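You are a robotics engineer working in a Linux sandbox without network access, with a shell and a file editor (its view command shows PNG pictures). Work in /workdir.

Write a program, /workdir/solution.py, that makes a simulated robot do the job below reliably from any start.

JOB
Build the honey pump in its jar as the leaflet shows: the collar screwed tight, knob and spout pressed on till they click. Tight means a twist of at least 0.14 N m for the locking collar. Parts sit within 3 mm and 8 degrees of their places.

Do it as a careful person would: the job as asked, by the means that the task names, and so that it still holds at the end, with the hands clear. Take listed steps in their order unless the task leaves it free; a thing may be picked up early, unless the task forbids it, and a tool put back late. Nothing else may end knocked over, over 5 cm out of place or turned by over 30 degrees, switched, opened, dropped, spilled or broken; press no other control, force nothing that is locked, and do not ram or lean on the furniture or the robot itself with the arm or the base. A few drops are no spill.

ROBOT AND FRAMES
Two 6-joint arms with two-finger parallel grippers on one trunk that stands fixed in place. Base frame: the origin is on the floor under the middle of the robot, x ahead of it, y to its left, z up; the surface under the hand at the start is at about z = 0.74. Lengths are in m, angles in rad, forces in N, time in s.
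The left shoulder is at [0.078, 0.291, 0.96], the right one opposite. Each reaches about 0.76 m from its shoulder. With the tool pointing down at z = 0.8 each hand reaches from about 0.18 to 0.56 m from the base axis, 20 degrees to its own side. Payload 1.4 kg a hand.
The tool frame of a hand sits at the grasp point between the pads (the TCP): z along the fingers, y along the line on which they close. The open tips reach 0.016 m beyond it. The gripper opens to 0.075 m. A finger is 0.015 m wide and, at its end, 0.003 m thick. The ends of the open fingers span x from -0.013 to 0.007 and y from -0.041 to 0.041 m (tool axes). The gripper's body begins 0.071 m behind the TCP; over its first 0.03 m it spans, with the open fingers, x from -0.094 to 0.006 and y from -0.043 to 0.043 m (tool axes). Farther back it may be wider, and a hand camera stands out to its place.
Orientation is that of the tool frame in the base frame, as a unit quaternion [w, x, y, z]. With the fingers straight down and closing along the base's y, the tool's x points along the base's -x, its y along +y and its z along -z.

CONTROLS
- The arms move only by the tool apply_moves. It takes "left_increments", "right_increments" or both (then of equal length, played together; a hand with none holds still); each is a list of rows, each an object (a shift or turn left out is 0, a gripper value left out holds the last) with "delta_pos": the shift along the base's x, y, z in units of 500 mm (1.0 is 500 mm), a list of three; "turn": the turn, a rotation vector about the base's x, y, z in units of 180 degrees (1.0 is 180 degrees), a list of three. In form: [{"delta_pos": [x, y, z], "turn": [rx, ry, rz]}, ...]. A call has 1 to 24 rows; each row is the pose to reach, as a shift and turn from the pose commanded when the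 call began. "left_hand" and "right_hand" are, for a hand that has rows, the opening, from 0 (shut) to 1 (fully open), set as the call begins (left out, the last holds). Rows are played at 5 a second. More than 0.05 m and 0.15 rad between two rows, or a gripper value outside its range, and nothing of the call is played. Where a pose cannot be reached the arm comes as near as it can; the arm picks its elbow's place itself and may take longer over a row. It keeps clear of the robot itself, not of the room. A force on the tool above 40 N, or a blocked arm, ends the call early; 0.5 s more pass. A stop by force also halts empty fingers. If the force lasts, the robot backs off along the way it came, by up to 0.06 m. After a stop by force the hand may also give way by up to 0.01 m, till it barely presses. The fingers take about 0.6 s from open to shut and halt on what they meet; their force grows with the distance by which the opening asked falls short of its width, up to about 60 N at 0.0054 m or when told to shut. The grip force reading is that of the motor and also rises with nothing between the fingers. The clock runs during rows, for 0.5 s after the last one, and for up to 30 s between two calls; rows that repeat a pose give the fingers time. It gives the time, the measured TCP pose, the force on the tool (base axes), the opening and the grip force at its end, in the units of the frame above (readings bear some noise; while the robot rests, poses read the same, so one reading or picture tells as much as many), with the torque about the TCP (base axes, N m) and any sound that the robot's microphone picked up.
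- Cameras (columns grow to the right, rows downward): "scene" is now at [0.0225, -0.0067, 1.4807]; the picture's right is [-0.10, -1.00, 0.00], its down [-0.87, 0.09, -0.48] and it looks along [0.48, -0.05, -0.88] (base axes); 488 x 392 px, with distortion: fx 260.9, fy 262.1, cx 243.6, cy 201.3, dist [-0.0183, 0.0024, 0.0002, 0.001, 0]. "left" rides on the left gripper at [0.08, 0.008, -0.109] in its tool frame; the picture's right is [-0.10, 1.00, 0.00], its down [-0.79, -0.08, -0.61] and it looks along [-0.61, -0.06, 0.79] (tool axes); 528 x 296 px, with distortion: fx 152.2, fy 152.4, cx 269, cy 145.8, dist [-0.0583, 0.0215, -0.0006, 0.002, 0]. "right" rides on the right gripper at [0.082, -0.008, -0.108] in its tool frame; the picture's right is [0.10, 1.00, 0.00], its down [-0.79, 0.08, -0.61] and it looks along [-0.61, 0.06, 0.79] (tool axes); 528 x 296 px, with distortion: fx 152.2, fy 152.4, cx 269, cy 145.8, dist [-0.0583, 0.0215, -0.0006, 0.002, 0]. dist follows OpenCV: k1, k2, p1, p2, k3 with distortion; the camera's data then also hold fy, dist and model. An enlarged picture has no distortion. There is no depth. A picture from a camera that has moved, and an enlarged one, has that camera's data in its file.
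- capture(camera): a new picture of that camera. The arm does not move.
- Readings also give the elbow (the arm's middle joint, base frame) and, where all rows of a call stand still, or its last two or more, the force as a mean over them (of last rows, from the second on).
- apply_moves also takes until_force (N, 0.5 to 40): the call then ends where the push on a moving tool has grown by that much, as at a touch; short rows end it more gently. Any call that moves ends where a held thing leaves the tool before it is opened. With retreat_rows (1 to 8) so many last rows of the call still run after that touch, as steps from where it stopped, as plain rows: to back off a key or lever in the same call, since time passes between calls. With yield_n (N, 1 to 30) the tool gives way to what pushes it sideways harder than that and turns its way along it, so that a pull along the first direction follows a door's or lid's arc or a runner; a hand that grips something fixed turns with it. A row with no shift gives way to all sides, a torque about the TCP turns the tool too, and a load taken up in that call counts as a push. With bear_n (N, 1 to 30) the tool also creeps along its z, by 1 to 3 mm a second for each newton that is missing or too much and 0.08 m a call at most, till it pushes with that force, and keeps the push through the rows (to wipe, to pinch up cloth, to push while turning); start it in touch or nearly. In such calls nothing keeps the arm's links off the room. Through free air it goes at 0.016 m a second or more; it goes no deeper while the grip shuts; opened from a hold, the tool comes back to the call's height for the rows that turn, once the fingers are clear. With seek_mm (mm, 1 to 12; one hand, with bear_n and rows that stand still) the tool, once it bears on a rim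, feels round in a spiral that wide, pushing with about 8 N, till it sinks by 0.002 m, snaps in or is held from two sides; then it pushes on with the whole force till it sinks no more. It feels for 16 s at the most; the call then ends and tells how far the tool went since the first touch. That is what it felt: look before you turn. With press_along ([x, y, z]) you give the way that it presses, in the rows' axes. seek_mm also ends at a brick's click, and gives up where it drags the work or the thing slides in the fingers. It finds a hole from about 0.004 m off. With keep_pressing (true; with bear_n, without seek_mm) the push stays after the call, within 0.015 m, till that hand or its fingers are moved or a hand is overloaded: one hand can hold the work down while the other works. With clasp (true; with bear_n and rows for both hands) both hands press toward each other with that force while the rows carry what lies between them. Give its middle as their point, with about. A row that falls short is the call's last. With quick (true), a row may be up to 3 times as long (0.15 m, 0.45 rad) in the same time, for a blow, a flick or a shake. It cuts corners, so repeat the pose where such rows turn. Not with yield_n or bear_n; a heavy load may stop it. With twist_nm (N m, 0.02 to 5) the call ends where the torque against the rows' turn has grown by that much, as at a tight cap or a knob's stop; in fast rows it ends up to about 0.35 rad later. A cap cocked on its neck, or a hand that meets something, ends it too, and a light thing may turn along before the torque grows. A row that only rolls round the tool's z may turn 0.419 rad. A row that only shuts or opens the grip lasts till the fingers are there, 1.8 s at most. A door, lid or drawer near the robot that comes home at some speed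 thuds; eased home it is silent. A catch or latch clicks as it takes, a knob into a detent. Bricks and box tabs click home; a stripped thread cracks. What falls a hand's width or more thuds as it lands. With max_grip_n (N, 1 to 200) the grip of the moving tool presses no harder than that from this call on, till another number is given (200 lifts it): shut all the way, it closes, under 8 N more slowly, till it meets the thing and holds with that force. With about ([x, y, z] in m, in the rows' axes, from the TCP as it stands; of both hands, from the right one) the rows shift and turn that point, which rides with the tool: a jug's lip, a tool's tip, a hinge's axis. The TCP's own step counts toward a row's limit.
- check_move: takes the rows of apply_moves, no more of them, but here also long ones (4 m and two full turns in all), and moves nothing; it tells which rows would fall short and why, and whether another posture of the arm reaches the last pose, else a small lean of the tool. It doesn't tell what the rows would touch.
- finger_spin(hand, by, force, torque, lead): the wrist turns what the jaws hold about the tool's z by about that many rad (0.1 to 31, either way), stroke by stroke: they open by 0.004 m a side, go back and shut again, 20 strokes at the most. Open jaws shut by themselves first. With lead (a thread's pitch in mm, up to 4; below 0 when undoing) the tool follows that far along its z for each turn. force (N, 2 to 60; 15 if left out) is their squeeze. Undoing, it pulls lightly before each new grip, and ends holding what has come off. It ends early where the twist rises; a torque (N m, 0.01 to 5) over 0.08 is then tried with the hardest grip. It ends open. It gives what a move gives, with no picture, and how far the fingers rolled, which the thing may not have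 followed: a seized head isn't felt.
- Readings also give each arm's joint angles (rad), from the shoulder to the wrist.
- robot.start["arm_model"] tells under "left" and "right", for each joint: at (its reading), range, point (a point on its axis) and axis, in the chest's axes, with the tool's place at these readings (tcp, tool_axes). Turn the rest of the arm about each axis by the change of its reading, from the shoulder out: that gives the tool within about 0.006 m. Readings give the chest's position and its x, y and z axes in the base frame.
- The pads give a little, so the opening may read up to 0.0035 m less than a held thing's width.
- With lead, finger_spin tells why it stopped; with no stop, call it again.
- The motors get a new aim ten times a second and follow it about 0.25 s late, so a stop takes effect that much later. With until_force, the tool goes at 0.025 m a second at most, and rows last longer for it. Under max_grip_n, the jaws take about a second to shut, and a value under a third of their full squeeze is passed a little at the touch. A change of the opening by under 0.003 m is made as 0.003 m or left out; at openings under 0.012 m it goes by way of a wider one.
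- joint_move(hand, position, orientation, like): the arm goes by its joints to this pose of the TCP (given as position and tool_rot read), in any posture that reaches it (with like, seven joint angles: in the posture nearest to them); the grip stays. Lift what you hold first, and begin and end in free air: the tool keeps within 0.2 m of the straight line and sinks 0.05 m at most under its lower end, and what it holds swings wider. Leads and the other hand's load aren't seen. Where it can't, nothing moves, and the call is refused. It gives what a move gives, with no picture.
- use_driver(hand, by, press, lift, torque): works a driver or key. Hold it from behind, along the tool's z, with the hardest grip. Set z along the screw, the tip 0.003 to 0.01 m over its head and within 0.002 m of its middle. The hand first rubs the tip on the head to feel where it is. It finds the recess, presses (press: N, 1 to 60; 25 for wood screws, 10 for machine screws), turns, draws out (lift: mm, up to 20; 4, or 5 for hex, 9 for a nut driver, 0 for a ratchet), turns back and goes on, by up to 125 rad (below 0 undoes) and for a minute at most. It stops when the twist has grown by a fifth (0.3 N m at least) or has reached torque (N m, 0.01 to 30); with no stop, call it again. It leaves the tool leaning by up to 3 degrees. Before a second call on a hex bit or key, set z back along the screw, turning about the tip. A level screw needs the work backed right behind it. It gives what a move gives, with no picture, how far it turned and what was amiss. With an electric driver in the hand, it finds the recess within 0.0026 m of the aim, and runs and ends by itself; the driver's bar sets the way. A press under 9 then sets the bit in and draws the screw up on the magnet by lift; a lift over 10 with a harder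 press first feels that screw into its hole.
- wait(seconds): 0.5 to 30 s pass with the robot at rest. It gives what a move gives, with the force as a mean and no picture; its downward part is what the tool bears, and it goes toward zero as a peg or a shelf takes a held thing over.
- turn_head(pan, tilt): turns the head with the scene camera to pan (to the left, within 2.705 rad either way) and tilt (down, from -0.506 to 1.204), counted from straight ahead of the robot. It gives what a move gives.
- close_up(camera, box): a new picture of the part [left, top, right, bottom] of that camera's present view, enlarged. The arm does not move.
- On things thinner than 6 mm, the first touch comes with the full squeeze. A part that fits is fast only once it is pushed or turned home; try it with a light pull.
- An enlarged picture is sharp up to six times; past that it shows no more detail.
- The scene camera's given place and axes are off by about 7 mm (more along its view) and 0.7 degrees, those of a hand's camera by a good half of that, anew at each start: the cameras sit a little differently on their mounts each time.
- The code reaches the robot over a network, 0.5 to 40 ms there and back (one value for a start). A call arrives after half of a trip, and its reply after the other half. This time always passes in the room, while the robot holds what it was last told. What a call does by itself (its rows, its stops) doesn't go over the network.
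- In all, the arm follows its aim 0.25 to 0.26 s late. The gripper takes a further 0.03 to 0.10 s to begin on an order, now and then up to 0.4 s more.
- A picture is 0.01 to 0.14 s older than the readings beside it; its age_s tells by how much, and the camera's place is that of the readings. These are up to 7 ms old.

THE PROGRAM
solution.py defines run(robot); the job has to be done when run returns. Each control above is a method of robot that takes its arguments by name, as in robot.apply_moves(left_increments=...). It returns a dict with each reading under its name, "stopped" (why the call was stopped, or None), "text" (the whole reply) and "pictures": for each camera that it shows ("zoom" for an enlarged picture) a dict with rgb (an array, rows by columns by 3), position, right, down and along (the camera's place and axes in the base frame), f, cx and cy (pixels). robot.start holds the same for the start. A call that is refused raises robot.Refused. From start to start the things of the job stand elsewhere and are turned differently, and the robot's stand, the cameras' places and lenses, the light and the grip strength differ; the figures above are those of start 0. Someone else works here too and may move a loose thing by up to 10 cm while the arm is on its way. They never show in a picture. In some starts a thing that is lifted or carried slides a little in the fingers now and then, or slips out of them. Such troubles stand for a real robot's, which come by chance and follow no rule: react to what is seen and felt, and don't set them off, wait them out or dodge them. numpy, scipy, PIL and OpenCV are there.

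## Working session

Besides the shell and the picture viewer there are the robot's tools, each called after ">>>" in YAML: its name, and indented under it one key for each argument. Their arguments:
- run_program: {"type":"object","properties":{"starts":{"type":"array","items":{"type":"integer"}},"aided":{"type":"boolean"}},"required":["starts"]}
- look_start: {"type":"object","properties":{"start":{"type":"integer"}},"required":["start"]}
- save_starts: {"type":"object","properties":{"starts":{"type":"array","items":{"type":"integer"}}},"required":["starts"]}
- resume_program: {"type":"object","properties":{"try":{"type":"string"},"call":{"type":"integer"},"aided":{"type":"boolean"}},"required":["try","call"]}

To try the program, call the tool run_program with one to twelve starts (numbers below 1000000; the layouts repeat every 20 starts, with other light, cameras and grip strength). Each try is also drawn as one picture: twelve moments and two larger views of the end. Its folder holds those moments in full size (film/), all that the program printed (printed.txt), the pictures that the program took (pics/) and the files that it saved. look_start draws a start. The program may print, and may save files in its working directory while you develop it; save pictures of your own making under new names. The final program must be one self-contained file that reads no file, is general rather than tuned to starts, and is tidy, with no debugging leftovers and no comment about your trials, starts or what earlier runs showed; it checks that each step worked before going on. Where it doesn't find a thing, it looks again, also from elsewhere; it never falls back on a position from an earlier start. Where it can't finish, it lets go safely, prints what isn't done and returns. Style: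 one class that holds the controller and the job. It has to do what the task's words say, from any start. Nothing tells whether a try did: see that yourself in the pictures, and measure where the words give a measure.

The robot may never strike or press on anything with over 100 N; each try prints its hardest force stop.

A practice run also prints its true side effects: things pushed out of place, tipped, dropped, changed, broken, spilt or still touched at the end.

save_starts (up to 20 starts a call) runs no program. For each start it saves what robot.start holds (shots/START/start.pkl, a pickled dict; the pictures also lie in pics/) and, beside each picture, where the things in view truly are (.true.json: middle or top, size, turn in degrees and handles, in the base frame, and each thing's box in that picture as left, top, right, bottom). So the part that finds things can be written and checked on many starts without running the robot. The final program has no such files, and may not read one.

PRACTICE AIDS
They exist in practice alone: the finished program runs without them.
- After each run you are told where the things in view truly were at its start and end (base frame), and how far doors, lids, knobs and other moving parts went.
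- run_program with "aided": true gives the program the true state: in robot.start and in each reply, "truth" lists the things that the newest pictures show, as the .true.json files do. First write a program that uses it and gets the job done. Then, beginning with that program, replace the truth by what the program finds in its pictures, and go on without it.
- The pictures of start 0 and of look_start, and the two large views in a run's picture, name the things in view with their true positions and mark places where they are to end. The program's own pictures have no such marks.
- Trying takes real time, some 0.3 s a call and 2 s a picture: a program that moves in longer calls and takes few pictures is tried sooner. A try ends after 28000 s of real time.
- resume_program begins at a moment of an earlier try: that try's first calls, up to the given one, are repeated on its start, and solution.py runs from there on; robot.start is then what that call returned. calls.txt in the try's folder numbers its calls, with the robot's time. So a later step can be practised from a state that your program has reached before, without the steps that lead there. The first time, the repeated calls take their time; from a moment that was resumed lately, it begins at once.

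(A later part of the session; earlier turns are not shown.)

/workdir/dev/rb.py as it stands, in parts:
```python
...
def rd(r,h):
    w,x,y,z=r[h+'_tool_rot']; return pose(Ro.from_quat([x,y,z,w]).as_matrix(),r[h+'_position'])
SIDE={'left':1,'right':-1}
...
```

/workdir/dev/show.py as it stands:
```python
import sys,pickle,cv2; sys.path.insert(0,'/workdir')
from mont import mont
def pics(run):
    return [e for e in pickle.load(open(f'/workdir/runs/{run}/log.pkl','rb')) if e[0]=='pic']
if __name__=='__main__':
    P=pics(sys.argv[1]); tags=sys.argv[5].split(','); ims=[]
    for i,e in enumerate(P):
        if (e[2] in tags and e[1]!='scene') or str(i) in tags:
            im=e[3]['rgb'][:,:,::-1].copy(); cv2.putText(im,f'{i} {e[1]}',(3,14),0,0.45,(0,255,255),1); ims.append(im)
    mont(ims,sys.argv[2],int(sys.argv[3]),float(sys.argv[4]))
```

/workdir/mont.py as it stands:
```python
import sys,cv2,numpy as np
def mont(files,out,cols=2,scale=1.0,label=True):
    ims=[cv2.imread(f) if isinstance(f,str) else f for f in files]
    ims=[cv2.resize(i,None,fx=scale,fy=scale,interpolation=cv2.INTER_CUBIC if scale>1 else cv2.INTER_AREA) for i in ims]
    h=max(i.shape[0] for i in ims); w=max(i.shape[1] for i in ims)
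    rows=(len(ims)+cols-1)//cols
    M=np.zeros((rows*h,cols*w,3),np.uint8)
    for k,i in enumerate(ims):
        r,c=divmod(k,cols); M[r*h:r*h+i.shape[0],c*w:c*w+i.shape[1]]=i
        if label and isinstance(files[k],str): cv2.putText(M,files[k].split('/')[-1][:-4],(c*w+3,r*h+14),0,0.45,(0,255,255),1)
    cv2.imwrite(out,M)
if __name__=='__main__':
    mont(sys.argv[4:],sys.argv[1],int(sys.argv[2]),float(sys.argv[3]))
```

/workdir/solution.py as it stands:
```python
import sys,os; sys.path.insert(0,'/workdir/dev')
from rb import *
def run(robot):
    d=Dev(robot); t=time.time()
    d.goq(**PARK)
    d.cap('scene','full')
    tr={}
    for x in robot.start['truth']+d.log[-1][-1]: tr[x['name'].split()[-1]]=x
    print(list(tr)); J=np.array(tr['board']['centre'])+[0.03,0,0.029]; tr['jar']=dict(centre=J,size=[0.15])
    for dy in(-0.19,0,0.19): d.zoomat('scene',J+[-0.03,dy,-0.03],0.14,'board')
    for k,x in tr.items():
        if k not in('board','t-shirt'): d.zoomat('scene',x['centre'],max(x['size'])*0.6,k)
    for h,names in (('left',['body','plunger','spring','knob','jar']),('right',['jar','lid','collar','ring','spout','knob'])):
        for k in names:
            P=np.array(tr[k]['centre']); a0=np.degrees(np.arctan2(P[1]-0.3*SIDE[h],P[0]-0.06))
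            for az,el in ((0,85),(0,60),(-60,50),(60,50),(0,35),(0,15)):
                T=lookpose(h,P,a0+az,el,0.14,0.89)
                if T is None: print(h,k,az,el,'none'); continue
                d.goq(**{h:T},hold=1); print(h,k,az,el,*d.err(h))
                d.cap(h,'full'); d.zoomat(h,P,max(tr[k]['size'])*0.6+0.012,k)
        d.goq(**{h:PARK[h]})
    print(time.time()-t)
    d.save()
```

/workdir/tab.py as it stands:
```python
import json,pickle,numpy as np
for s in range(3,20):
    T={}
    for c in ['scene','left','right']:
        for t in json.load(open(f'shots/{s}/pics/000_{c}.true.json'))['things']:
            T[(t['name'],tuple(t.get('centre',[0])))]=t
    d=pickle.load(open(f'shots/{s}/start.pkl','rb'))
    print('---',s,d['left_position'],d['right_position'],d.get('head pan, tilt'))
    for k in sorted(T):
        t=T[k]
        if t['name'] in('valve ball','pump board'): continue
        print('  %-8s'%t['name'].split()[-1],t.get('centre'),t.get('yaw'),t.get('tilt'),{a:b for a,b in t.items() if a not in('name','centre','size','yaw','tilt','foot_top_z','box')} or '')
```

View /tmp/a.png

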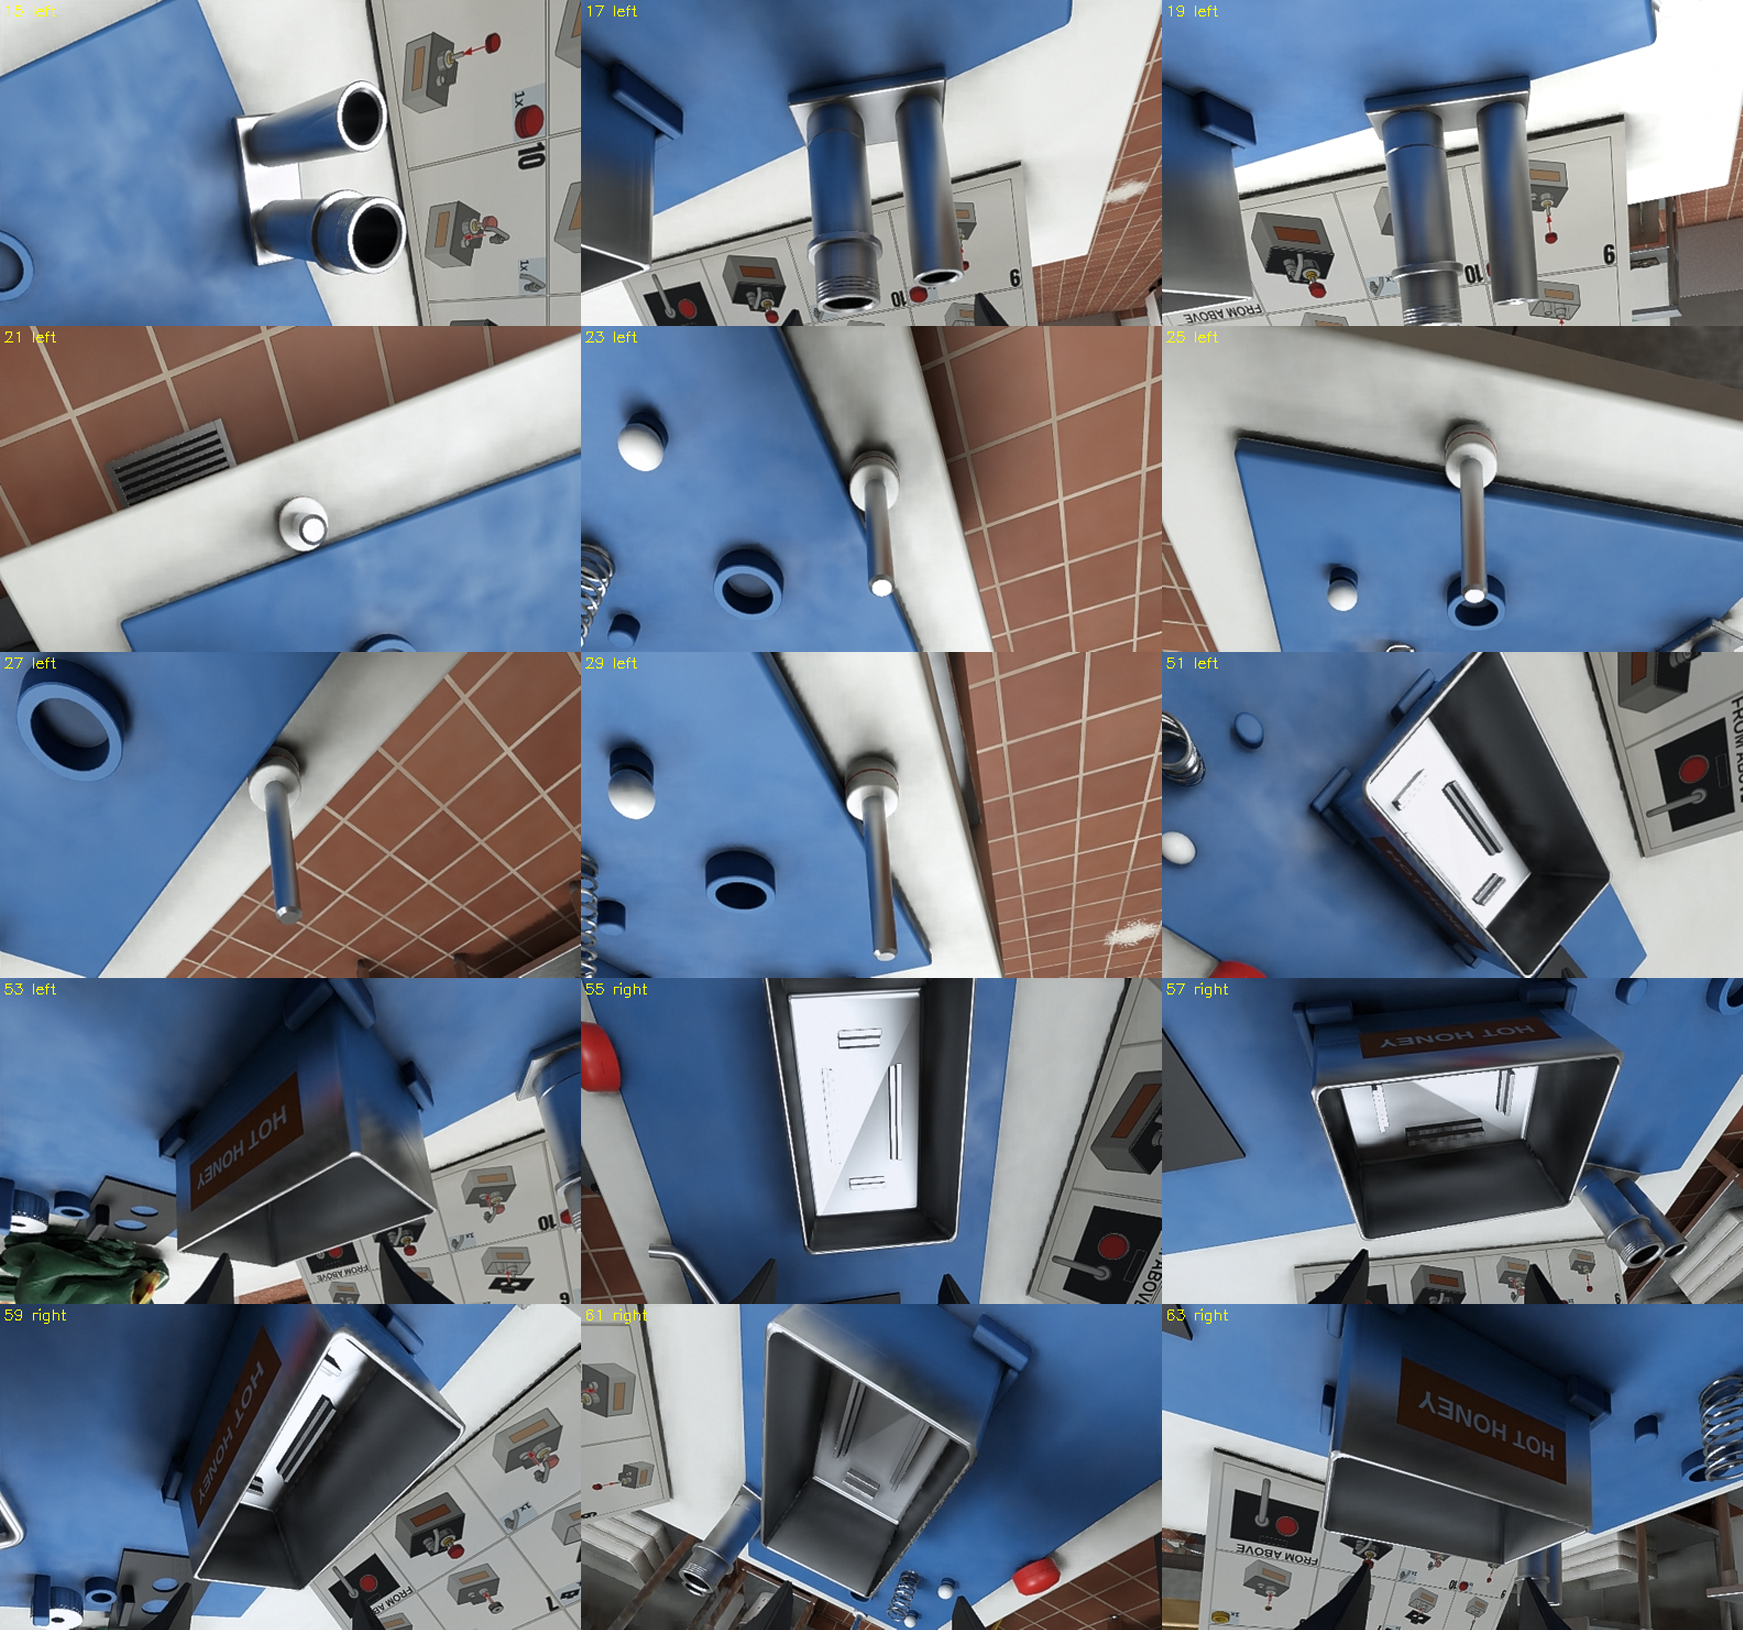

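View /tmp/b.png

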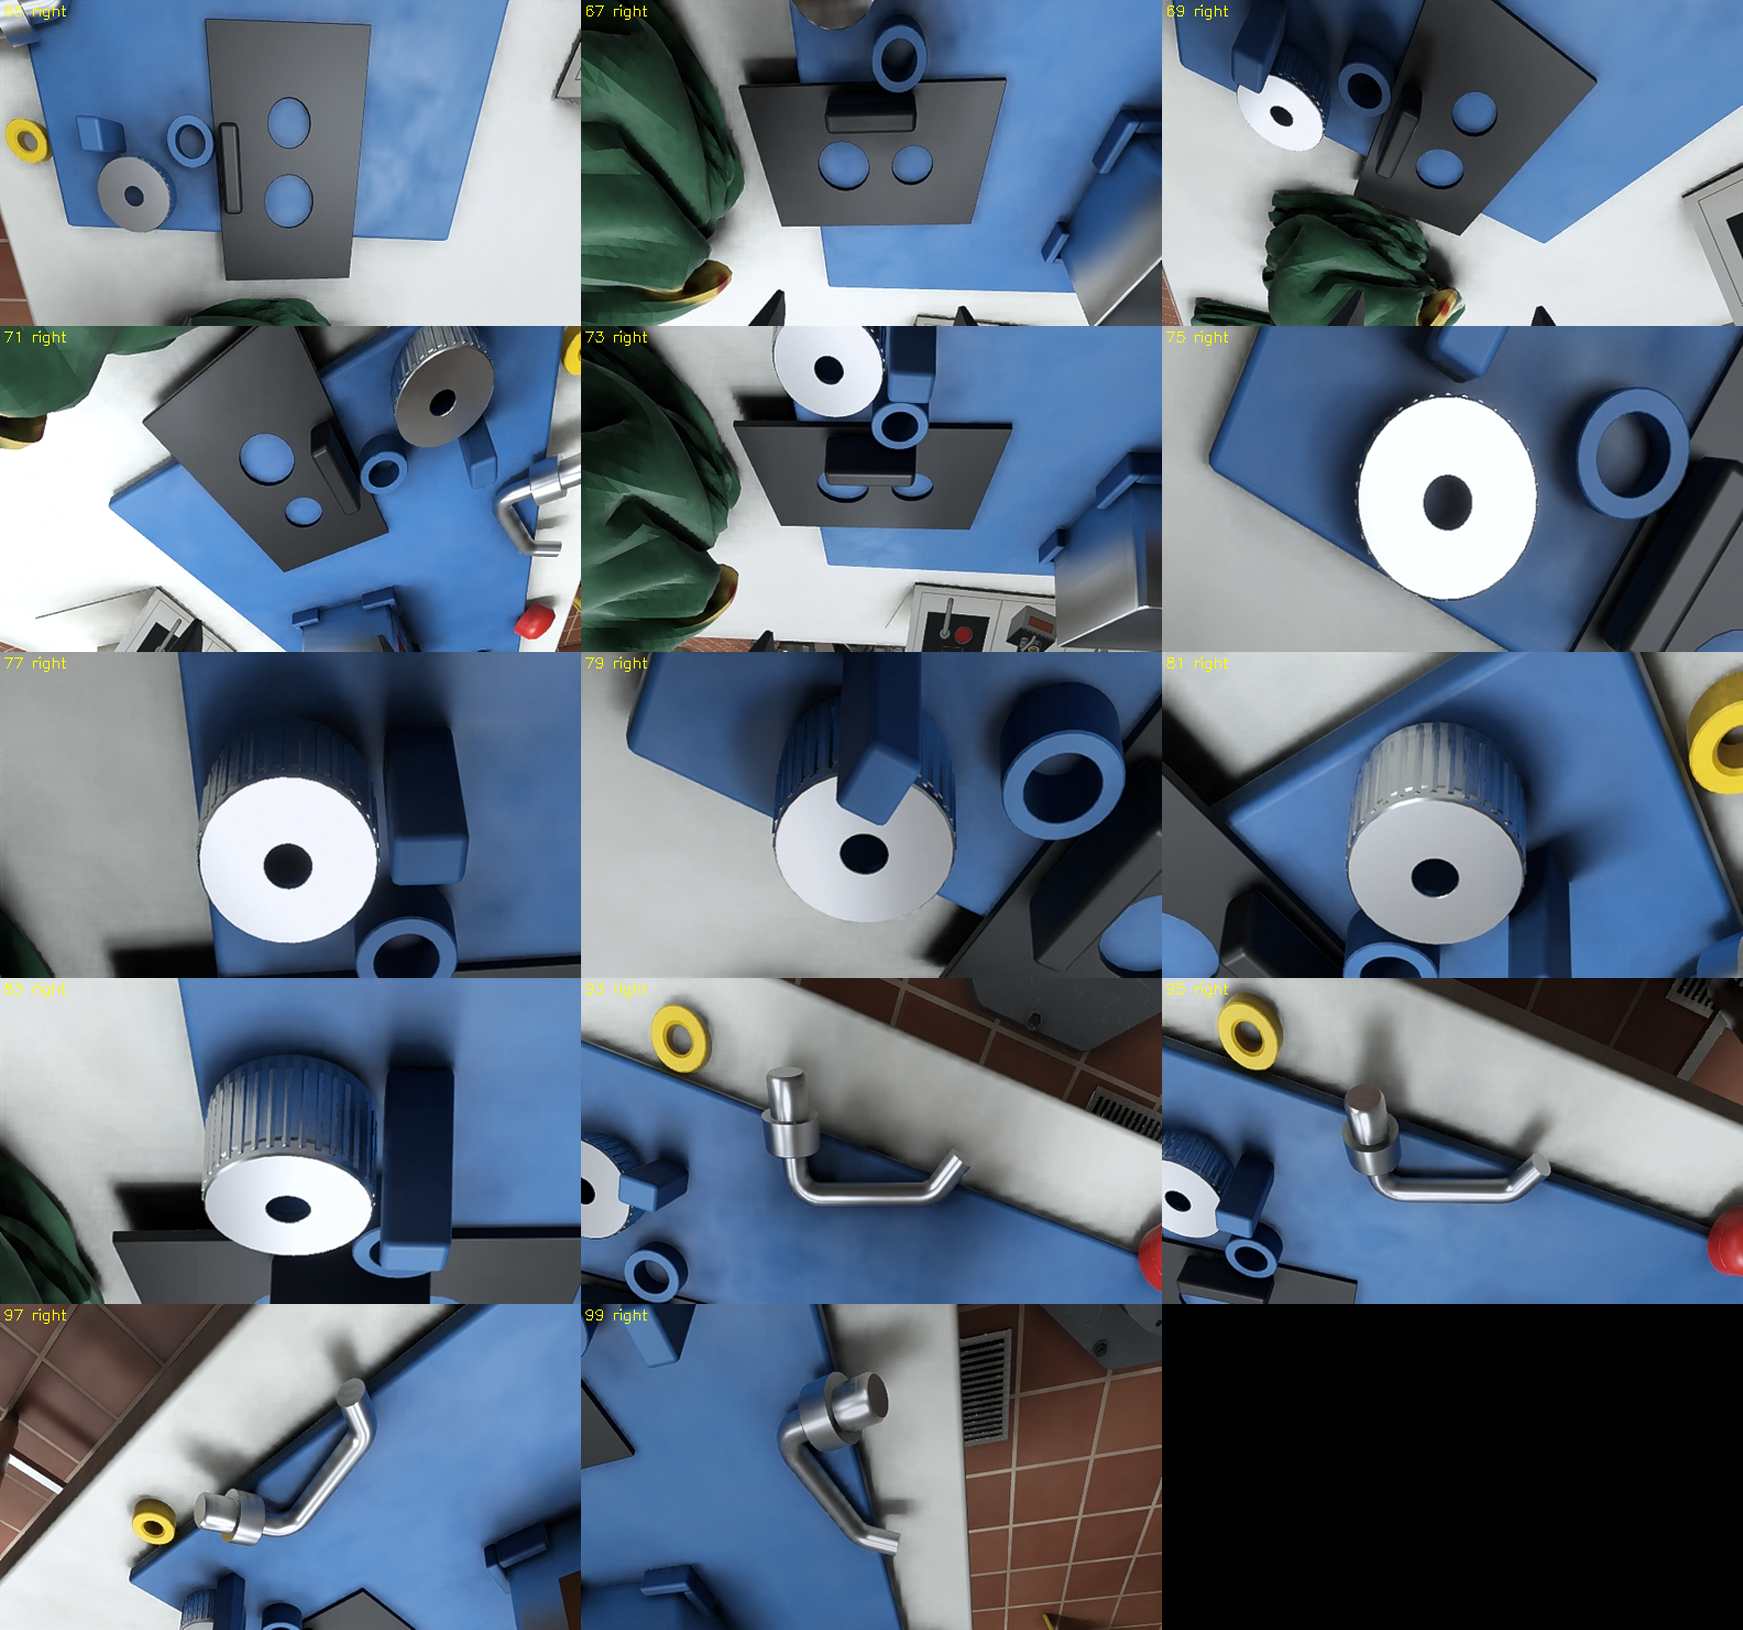

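```bash
cd /workdir
mkdir -p src; cat > src/a_head.py <<'E'
"""Builds the honey pump in its jar, step by step as the leaflet shows."""
import itertools
from types import SimpleNamespace as Record

import cv2
import numpy as np
from scipy.spatial import ConvexHull
from scipy.spatial.transform import Rotation

MM = 0.001
DEG = np.pi / 180
X, Y, Z = np.eye(3)


# ---------------------------------------------------------------- rigid motions

def rot(vector):
    return cv2.Rodrigues(np.asarray(vector, float))[0]


def rotvec(matrix):
    return Rotation.from_matrix(matrix, ).as_rotvec()


def pose(position=(0, 0, 0), rotation=np.eye(3)):
    frame = np.eye(4)
    frame[:3, :3], frame[:3, 3] = rotation, position
    return frame


def spin(vector):
    return pose(rotation=rot(vector))


def inverse(frame):
    return pose(-frame[:3, 3] @ frame[:3, :3], frame[:3, :3].T)


def carry(frame, points):
    return np.asarray(points) @ frame[:3, :3].T + frame[:3, 3]


def twist(first, second):
    """The shift and turn from one pose to another, in the axes of the first."""
    step = inverse(first) @ second
    return np.r_[step[:3, 3], rotvec(step[:3, :3])]


def twisted(frame, step):
    return frame @ pose(step[:3], rot(step[3:]))


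def unit(vectors):
    vectors = np.asarray(vectors, float)
    return vectors / (np.linalg.norm(vectors, axis=-1, keepdims=True) + 1e-12)


def angle_between(first, second):
    return np.arccos(np.clip(unit(first) @ unit(second), -1, 1))


def swing(first, second):
    """The shortest rotation that takes one direction to another."""
    axis = np.cross(first, second)
    if np.linalg.norm(axis) < 1e-9:
        axis = np.cross(first, [0.6, 0.48, 0.64])
    return rot(unit(axis) * angle_between(first, second))
E
cat > src/b_shapes.py <<'E'


# ---------------------------------------------------------------- shapes
# A shape has edges, for finding it in pictures, and convex solids, for what it hides
# and touches. An edge sample is a point, a tangent and the radius that rounds it.
# The makers below take millimetres.

def edge(points, radius=0.0, step=2.0):
    points = np.asarray(points, float)
    run = np.r_[0, np.cumsum(np.linalg.norm(np.diff(points, axis=0), axis=1))]
    marks = np.linspace(0, run[-1], max(2, round(run[-1] / step)) + 1)
    ends = np.c_[tuple(np.interp(marks, run, column) for column in points.T)]
    middles = (marks[1:] + marks[:-1]) / 2
    middles = np.c_[tuple(np.interp(middles, run, column) for column in points.T)]
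    return np.c_[middles * MM, unit(np.diff(ends, axis=0)), np.full(len(middles), radius * MM)]


def hoop(radius, height, centre=(0, 0), count=72):
    turn = np.linspace(0, 2 * np.pi, count + 1)
    return np.c_[centre[0] + radius * np.cos(turn), centre[1] + radius * np.sin(turn),
                 np.full(count + 1, height)]


def circle(radius, height, centre=(0, 0), rounding=0.0):
    return edge(hoop(radius, height, centre), rounding, np.clip(radius / 4, 1e-3, 2.0))


def faces(points):
    planes = ConvexHull(np.asarray(points, float) * MM).equations
    return planes[np.unique(planes.round(5), axis=0, return_index=True)[1]]


def solid(points, *holes):
    corners = np.asarray(points, float) * MM
    middle = (corners.min(0) + corners.max(0)) / 2
    return Record(planes=faces(points), holes=[faces(hole) for hole in holes], middle=middle,
                  reach=np.linalg.norm(corners - middle, axis=1).max(), corners=corners)


def drum(profile, centre=(0, 0)):
    return np.vstack([hoop(radius, height, centre, 16)[1:] for radius, height in profile])


def block(xs, ys, zs):
    return np.array(list(itertools.product(xs, ys, zs)), float)


def shape(*pieces):
    edges = [piece for piece in pieces if isinstance(piece, np.ndarray)]
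    solids = [piece for piece in pieces if hasattr(piece, "planes")]
    for piece in pieces:
        if hasattr(piece, "solids"):
            edges.append(piece.edges)
            solids += piece.solids
    return Record(edges=np.vstack(edges + [np.zeros((0, 7))]), solids=solids)


def cylinder(radius, low, high, centre=(0, 0), bore=0.0, rims=(0, 1)):
    """An upright cylinder or tube; rims tells which of its two ends show as circles."""
    holes = [drum([(bore, low - 1), (bore, high + 1)], centre)] if bore else []
    return shape(edge([(*centre, low), (*centre, high)], radius),
                 *[circle(radius, (low, high)[end], centre) for end in rims],
                 solid(drum([(radius, low), (radius, high)], centre), *holes))


def box(xs, ys, zs, rounding=0.0, step=3.0, holes=()):
    def shrunk(by):
        return block(*[(low + by, high - by) for low, high in (xs, ys, zs)])
    core = shrunk(rounding)
    pairs = [(a, b) for a, b in itertools.combinations(core, 2) if np.sum(a != b) == 1]
    return shape(*[edge(pair, rounding, step) for pair in pairs], solid(shrunk(0.2 * rounding), *holes))


def pipe(path, radius):
    path = np.asarray(path, float)
    rods = [a + drum([(radius, 0), (radius, np.linalg.norm(b - a))]) @ swing(Z, b - a).T
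            for a, b in zip(path, path[1:])]
    return shape(edge(path, radius), *map(solid, rods))
E
cat > src/d_vision.py <<'E'


# ---------------------------------------------------------------- seeing
# A node is a pose that a fit may change; a thing is a shape at the end of a chain of nodes.

def node(frame, shift=None, turn=None):
    """A pose, with its uncertainty along and about its own axes (none: it is held fixed)."""
    made = Record(pose=frame.copy(), prior=frame.copy(), weight=None)
    if shift is not None:
        made.weight = np.diag(1 / np.r_[np.ones(3) * shift, np.ones(3) * turn] ** 2)
    return made


def placed(chain):
    frame = np.eye(4)
    for link in chain:
        frame = frame @ link.pose
    return frame


def thing(name, form, *chain):
    return Record(name=name, shape=form, chain=chain)


def make_view(picture):
    rgb = np.ascontiguousarray(picture["rgb"])
    focal = np.array([picture["f"], picture.get("fy", picture["f"])])
    centre = np.array([picture["cx"], picture["cy"]]) - PIXEL_MIDDLE
    if picture.get("dist") is not None:
        lens = np.array([[focal[0], 0, centre[0]], [0, focal[1], centre[1]], [0, 0, 1]])
        maps = cv2.initUndistortRectifyMap(lens, np.array(picture["dist"], float), None, lens,
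                                           rgb.shape[1::-1], cv2.CV_32FC1)
        rgb = cv2.remap(rgb, *maps, cv2.INTER_CUBIC, borderMode=cv2.BORDER_REPLICATE)
    smooth = cv2.GaussianBlur(rgb.astype(np.float32), (0, 0), 0.6)
    across, down = (cv2.Scharr(smooth, -1, *way, scale=1 / 32) for way in ((1, 0), (0, 1)))
    tensor = np.dstack([(across * across).mean(2), (across * down).mean(2), (down * down).mean(2)])
    tensor /= (cv2.GaussianBlur(smooth.mean(2), (0, 0), 1.5)[..., None] + 25) / 150
    grain = np.sqrt(np.percentile(tensor[..., 0] + tensor[..., 2], 30))
    told = pose(picture["position"], Rotation.from_matrix(
        np.c_[picture["right"], picture["down"], picture["along"]]).as_matrix())
    return Record(rgb=rgb, focal=focal, centre=centre, size=np.array(rgb.shape[1::-1]), tensor=tensor,
                  faint=max(1.5, 2.5 * grain), told=told, chain=(node(told),), things=[])


PIXEL_MIDDLE = 0.0


def project(view, points):
    """Pixels of points that are given in the camera's own frame."""
    return points[..., :2] / np.maximum(points[..., 2:], 1e-4) * view.focal + view.centre


def span(planes, eye, rays, margin):
    """Where rays from the eye enter and leave a convex solid, in parts of their length."""
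    rate = rays @ planes[:, :3].T
    cut = -(planes[:, :3] @ eye + planes[:, 3] + margin) / np.where(np.abs(rate) < 1e-12, 1e-12, rate)
    return np.where(rate < -1e-12, cut, -np.inf).max(1), np.where(rate < -1e-12, np.inf, cut).min(1)


def hidden(eye, points, things, margin=0.3 * MM):
    blocked = np.zeros(len(points), bool)
    for other in things:
        back = inverse(placed(other.chain))
        start = carry(back, eye)
        rays = carry(back, points) - start
        lengths = (rays * rays).sum(1)
        for piece in other.shape.solids:
            way = piece.middle - start
            near = np.flatnonzero(~blocked & (way @ way - (rays @ way) ** 2 / lengths < piece.reach ** 2))
            if len(near):
                enter, leave = span(piece.planes, start, rays[near], margin)
                enter, leave = np.maximum(enter, 0), np.minimum(leave, 1)
                hit = enter < leave
                for hole in piece.holes:
                    first, last = span(hole, start, rays[near], -margin)
                    hit &= (first > enter) | (last < leave)
                blocked[near[hit]] = True
    return blocked


def contour(form, eye):
    """The points and tangents of a shape's outline, seen from a point in its own frame."""
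    points, tangents, radii = form.edges[:, :3], form.edges[:, 3:6], form.edges[:, 6:]
    toward = eye - points
    toward -= tangents * (toward * tangents).sum(1, keepdims=True)
    lean = np.minimum(radii / np.linalg.norm(toward, axis=1, keepdims=True), 1)
    toward = unit(toward)
    middle = points + radii * lean * toward
    aside = radii * np.sqrt(1 - lean ** 2) * np.cross(tangents, toward)
    round_ones = radii[:, 0] > 0
    return np.vstack([middle + aside, (middle - aside)[round_ones]]), np.vstack([tangents, tangents[round_ones]])


def outline(view, item, others):
    """The visible outline of a thing: points in the world, their pixels and normals."""
    camera, frame = placed(view.chain), placed(item.chain)
    points, tangents = contour(item.shape, carry(inverse(frame), camera[:3, 3]))
    points, tangents = carry(frame, points), tangents @ frame[:3, :3].T @ camera[:3, :3]
    local = carry(inverse(camera), points)
    pixels = project(view, local)
    along = tangents[:, :2] - local[:, :2] * tangents[:, 2:] / np.maximum(local[:, 2:], 1e-4)
    keep = np.flatnonzero((local[:, 2] > 0.02) & (pixels > 3).all(1) & (pixels < view.size - 4).all(1)
                          & (np.linalg.norm(along, axis=1) > 0.25))
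    keep = keep[~hidden(camera[:3, 3], points[keep], others)]
    return points[keep], pixels[keep], unit(along[keep, ::-1] * (1, -1))


def edge_marks(view, pixels, normals, reach):
    """Along each normal: the places (pixels) and worths (0 to 1) of the picture's edges."""
    steps = np.arange(-reach - 1, reach + 2, dtype=np.float32)
    grid = (pixels[:, None] + steps[:, None] * normals[:, None]).astype(np.float32)
    side = (normals[:, None, ::-1] * (1.3, -1.3)).astype(np.float32)
    tensor = sum(cv2.remap(view.tensor, grid + k * side, None, cv2.INTER_LINEAR) for k in (-1, 0, 1)) / 3
    nx, ny = normals[:, :1], normals[:, 1:]
    power = np.maximum(tensor[..., 0] * nx * nx + 2 * tensor[..., 1] * nx * ny + tensor[..., 2] * ny * ny, 0)
    aligned = power / (tensor[..., 0] + tensor[..., 2] + 1e-6)
    level = np.sqrt(power)
    before, here, after = level[:, :-2], level[:, 1:-1], level[:, 2:]
    worth = np.clip(1 - view.faint / (here + 1e-6), 0, 1) * np.clip(4 * aligned[:, 1:-1] - 2.6, 0, 1)
    worth *= (here >= before) & (here > after)
    places = steps[1:-1] + np.clip((before - after) / (2 * (before - 2 * here + after) - 1e-6), -0.5, 0.5)
    best = np.argsort(-worth / (1 + np.abs(places) / reach), axis=1)[:, :6]
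    return np.take_along_axis(places, best, 1), np.take_along_axis(worth, best, 1)


def gather(views, free, slack, names):
    """For every outline point: how the free nodes move it, and the edges that lie near it."""
    rows = []
    for view in views:
        camera = placed(view.chain)
        for item in view.things:
            moved = [(link, chain[:k + 1], sign) for chain, sign in ((item.chain, 1), (view.chain, -1))
                     for k, link in enumerate(chain) if id(link) in free
                     and not any(link is other for other in (view.chain if sign > 0 else item.chain))]
            if not moved or not len(item.shape.edges) or (names and item.name not in names):
                continue
            points, pixels, normals = outline(view, item, view.things)
            if len(points) < 4:
                continue
            local = carry(inverse(camera), points)
            scaled = normals * view.focal / local[:, 2:]
            pull = np.c_[scaled, -(scaled * local[:, :2]).sum(1) / local[:, 2]] @ camera[:3, :3].T
            slopes = np.zeros((len(points), 6 * len(free)))
            for link, chain, sign in moved:
                frame = placed(chain)
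                way = sign * pull @ frame[:3, :3]
                column = 6 * free[id(link)]
                slopes[:, column:column + 6] = np.c_[way, np.cross(carry(inverse(frame), points), way)]
            spread = np.clip(slack * view.focal[0] / local[:, 2], 0.8, 14)
            places, worths = edge_marks(view, pixels, normals, int(2 * spread.max()) + 3)
            rows.append((slopes, places, worths, spread, np.full(len(points), min(1, 60 / len(points)) ** 0.5)))
    return [np.concatenate(column) for column in zip(*rows)]


def fit(views, nodes, slacks=(2 * MM, 0.7 * MM, 0), names=None, hold=None):
    """Moves the nodes till the outlines lie on the pictures' edges; gives the information matrix."""
    free = {id(link): k for k, link in enumerate(nodes)}
    prior = np.zeros((6 * len(nodes),) * 2)
    for k, link in enumerate(nodes):
        prior[6 * k:6 * k + 6, 6 * k:6 * k + 6] = link.weight
    information = prior
    for slack in slacks:
        found = gather(views, free, slack, names)
        if not found:
            break
        slopes, places, worths, spread, share = found
        home = np.concatenate([twist(link.pose, link.prior) for link in nodes])
        step = np.zeros(len(home))
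        for narrowing in (1, 1, 0.8, 0.8, 0.6, 0.6, 0.5, 0.5):
            width = np.maximum(spread * narrowing, 0.8)
            belief = worths * np.exp(-0.5 * ((places - (slopes @ step)[:, None]) / width[:, None]) ** 2)
            total = belief.sum(1)
            weights = share * total / (total + 0.15) / (1.5 * width) ** 2
            information = prior + (slopes.T * weights) @ slopes
            aim = (belief * places).sum(1) / (total + 1e-9)
            step = np.linalg.solve(information, prior @ home + slopes.T @ (weights * aim))
        for k, link in enumerate(nodes):
            link.pose = twisted(link.pose, step[6 * k:6 * k + 6])
        if hold:
            hold()
    return information - prior


def agreement(views, name, tolerance=1.2):
    """The part of a thing's visible outline that lies on edges, and the number of its points."""
    hits = []
    for view in views:
        for item in view.things:
            if item.name == name:
                _, pixels, normals = outline(view, item, view.things)
                if len(pixels):
                    places, worths = edge_marks(view, pixels, normals, 3)
                    hits.append((np.minimum(2 * worths, 1) * np.exp(-0.5 * (places / tolerance) ** 2)).max(1))
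    hits = np.concatenate(hits + [[]])
    return (hits.mean() if len(hits) else 0.0), len(hits)
E
cat > dev/geo0.py <<'E'
import sys,pickle; sys.path.insert(0,'/workdir'); sys.path.insert(0,'/workdir/dev')
for f in ('a_head','b_shapes','d_vision'): exec(open(f'/workdir/src/{f}.py').read())
from mont import mont
from show import pics
np.set_printoptions(precision=4,suppress=True,linewidth=170)
def draw(view,scale=2,names=None):
    im=cv2.resize(view.rgb[:,:,::-1],None,fx=scale,fy=scale,interpolation=cv2.INTER_CUBIC)
    for it in view.things:
        if not len(it.shape.edges) or (names and it.name not in names): continue
        _,px,n=outline(view,it,view.things)
        for p in (px+0.5)*scale-0.5: cv2.circle(im,(int(p[0]*16),int(p[1]*16)),int(16*0.7),(0,255,0) if it.name!='board' else (255,0,255),-1,cv2.LINE_AA,4)
    return im
def ortho(view,z,xr,yr,res=0.0005):
    xs=np.arange(xr[1],xr[0],-res); ys=np.arange(yr[1],yr[0],-res)
    P=np.stack(np.broadcast_arrays(xs[:,None],ys[None,:],z),-1)
    px=project(view,carry(inverse(placed(view.chain)),P)).astype(np.float32)
    return cv2.remap(view.rgb[:,:,::-1].copy(),px,None,cv2.INTER_CUBIC)
E
cat > dev/t1.py <<'E'
exec(open('/workdir/dev/geo0.py').read())
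P=pics('010_start1')
K=pose([0.565,-0.085,0.754])
def rrect(hx,hy,r,z):
    return np.vstack([hoop(r,z,(sx*(hx-r),sy*(hy-r)),16)[4*k:4*k+5] for k,(sx,sy) in enumerate([(1,1),(-1,1),(-1,-1),(1,-1),(1,1)][:4])]+[[(hx,hy-r,z)]])
board=box((-170,110),(-270,270),(-14,0),2,6)
jar=shape(edge(rrect(47,74,4,89),1,3),solid(block((-48,48),(-75,75),(0,90)),block((-46,46),(-73,73),(3,91))))
ball=shape(circle(0.01,0,rounding=8))
S=node(make_view(P[0][3]).told,0.007,0.7*DEG)
V=[make_view(e[3]) for e in P[1:4]]
for v in V:
    v.chain=(S,); v.things=[thing('board',board,node(K)),thing('jar',jar,node(K))]+[thing('ball',ball,node(K@pose([-.125,y,.014]))) for y in(.115,.205)]
fit(V,[S],(0.012,0.008,0.004,0.002,0.001,0,0))
print(twist(S.prior,S.pose),agreement(V,'board'),agreement(V,'jar'),agreement(V,'ball'))
mont([draw(v) for v in V],'/tmp/a.png',2,1)
E
python3 dev/t1.py
```

```text
[ 0.002   0.0071 -0.0076 -0.0052  0.0009  0.0016] (np.float64(0.7251920687194273), 453) (np.float64(0.7699906647971757), 580) (np.float64(0.5292473726285839), 150)
```

View /tmp/a.png

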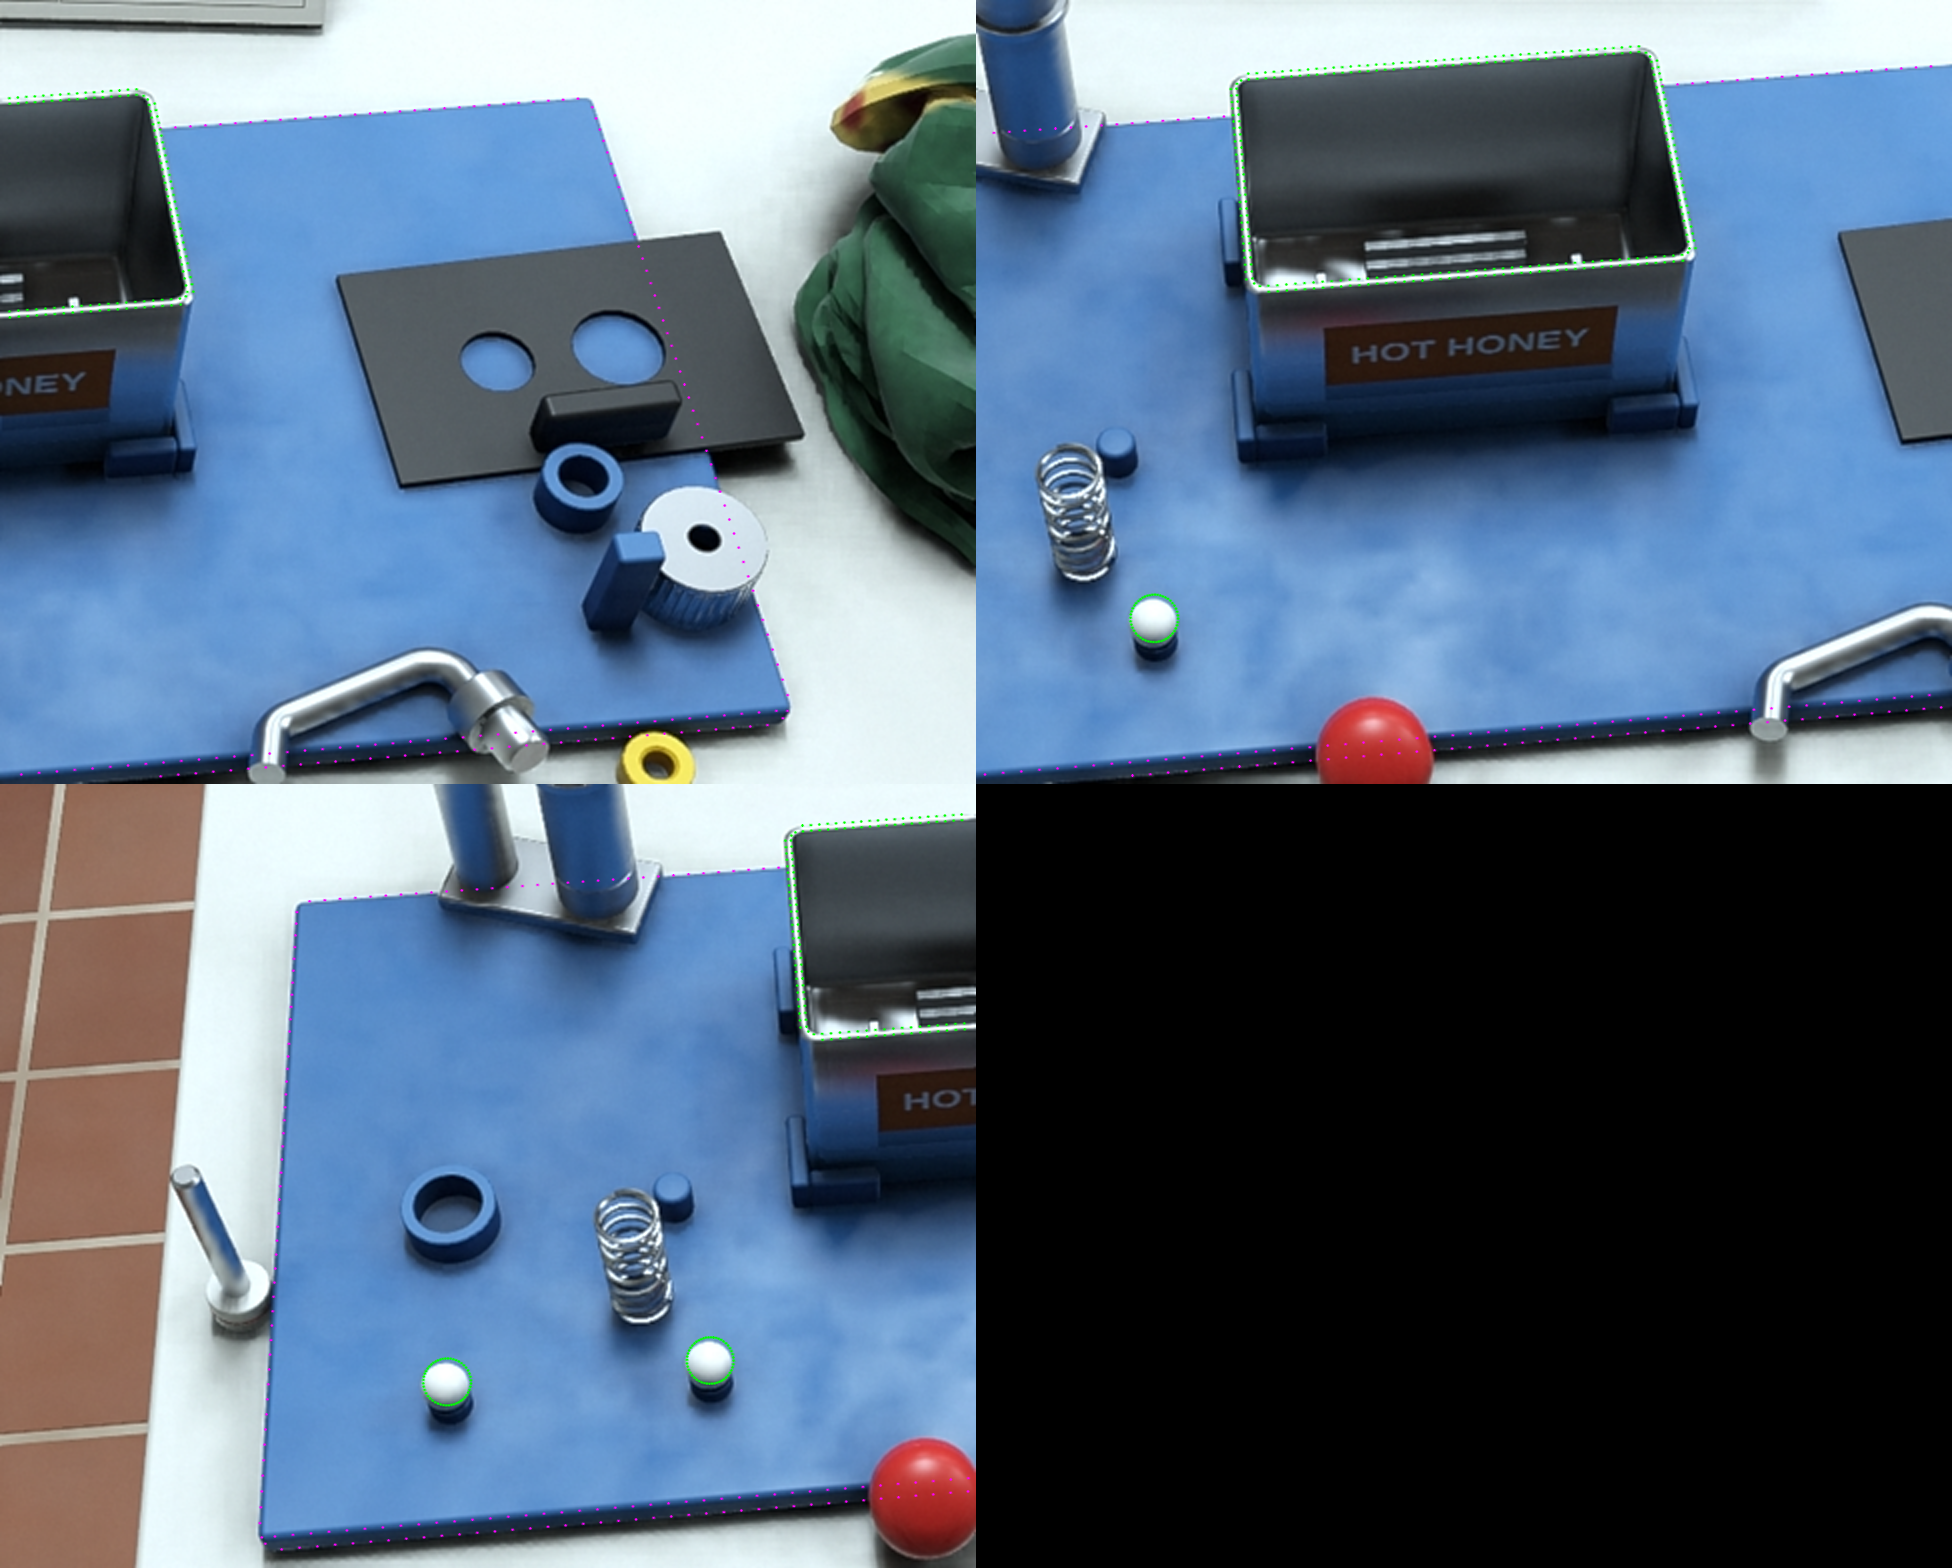

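```bash
cd /workdir; cat >> dev/t1.py <<'E'
def bp(k,u,v,z=None,x=None):
    vw=V[k]; u=(u-976*(k%2))/2; v=(v-784*(k//2))/2
    C=inverse(K)@placed(vw.chain); d=C[:3,:3]@np.r_[(np.array([u,v])-vw.centre)/vw.focal,1]; o=C[:3,3]
    t=(z*MM-o[2])/d[2] if z is not None else (x*MM-o[0])/d[0]
    return ((o+t*d)*1000).round(1)
print('socket',bp(0,578,469,z=20),bp(0,535,470,z=20),bp(0,622,467,z=20),bp(0,552,470,z=20),bp(0,607,468,z=20),'bottom',bp(0,576,533,z=0))
print('post bottom',bp(0,588,630,z=0),bp(0,633,628,z=0)); xx=bp(0,588,630,z=0)[0]; print(bp(0,618,563,x=xx),bp(0,662,560,x=xx),bp(0,615,534,z=44))
print('cup',bp(2,451,1201,z=12),bp(2,403,1203,z=12),bp(2,499,1199,z=12),bp(2,414,1203,z=12),bp(2,450,1262,z=0))
print('peg',bp(2,673,1188,z=12),bp(2,654,1188,z=12),bp(2,677,1221,z=0))
print('br',[bp(1,*p,z=0) for p in [(1238,462),(1326,457),(1611,433),(1696,428)]],[bp(1,*p,z=12) for p in [(1234,371),(1250,370),(1238,433),(1325,424),(1219,200),(1236,199),(1224,262),(1677,339)]])
print('label',[bp(1,*p,x=-48) for p in [(1325,327),(1616,307),(1611,364),(1327,385)]])
print('lid',[bp(0,*p,z=3) for p in [(336,276),(722,232),(804,434),(401,484),(498,361),(461,360),(535,361),(618,347),(571,346),(665,348)]],[bp(0,*p,z=28) for p in [(546,396),(678,380),(682,396),(549,412)]])
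print('guide',[bp(1,*p,z=14) for p in [(1365,240),(1524,231)]])
E
python3 dev/t1.py; python3 dev/show.py 010_start1 /tmp/b.png 3 1.2 19,17,29,35,39,43,47,87,89
```

```text
[ 0.002   0.0071 -0.0076 -0.0052  0.0009  0.0016] (np.float64(0.7251920687194273), 453) (np.float64(0.7699906647971757), 580) (np.float64(0.5292473726285839), 150)
socket [ -80.8 -213.1   20. ] [ -79.8 -197.9   20. ] [ -81.4 -228.6   20. ] [ -80.3 -203.9   20. ] [ -81.3 -223.3   20. ] bottom [ -94.7 -213.8    0. ]
post bottom [-134.3 -208.1    0. ] [-135.  -223.8    0. ]
[-134.3 -207.6   43.3] [-134.3 -222.5   42.9] [-123.4 -209.2   44. ]
cup [-49.3 204.6  12. ] [-48.5 221.8  12. ] [-50.  187.4  12. ] [-48.9 217.8  12. ] [-67.5 206.8   0. ]
peg [-51.1 125.   12. ] [-50.5 131.8  12. ] [-57.5 124.8   0. ]
br [array([-55.3,  82.7,   0. ]), array([-56.1,  51.1,   0. ]), array([-55.4, -52.2,   0. ]), array([-56.1, -83.1,   0. ])] [array([-23.8,  81.6,  12. ]), array([-23.9,  75.8,  12. ]), array([-51. ,  81.8,  12. ]), array([-50. ,  50.7,  12. ]), array([56.2, 82.3, 12. ]), array([56.1, 75.8, 12. ]), array([26.3, 82.2, 12. ]), array([-24.6, -79.9,  12. ])]
label [array([-48. ,  49.5,  66.5]), array([-48. , -49.8,  65.4]), array([-48. , -50.7,  32.4]), array([-48. ,  49.5,  32.9])]
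lid [array([  25.8, -150.5,    3. ]), array([  33.2, -301.7,    3. ]), array([ -62.2, -305.3,    3. ]), array([ -70.1, -155.4,    3. ]), array([ -19.4, -202.4,    3. ]), array([ -17.6, -188.8,    3. ]), array([ -20.6, -216. ,    3. ]), array([ -17.2, -248.1,    3. ]), array([ -15.1, -230.9,    3. ]), array([ -19.3, -265.4,    3. ])] [array([ -54.2, -206.2,   28. ]), array([ -51.7, -254.5,   28. ]), array([ -58.7, -254.1,   28. ]), array([ -61.1, -205.6,   28. ])]
guide [array([30.2, 29.2, 14. ]), array([ 28.9, -30.4,  14. ])]
```

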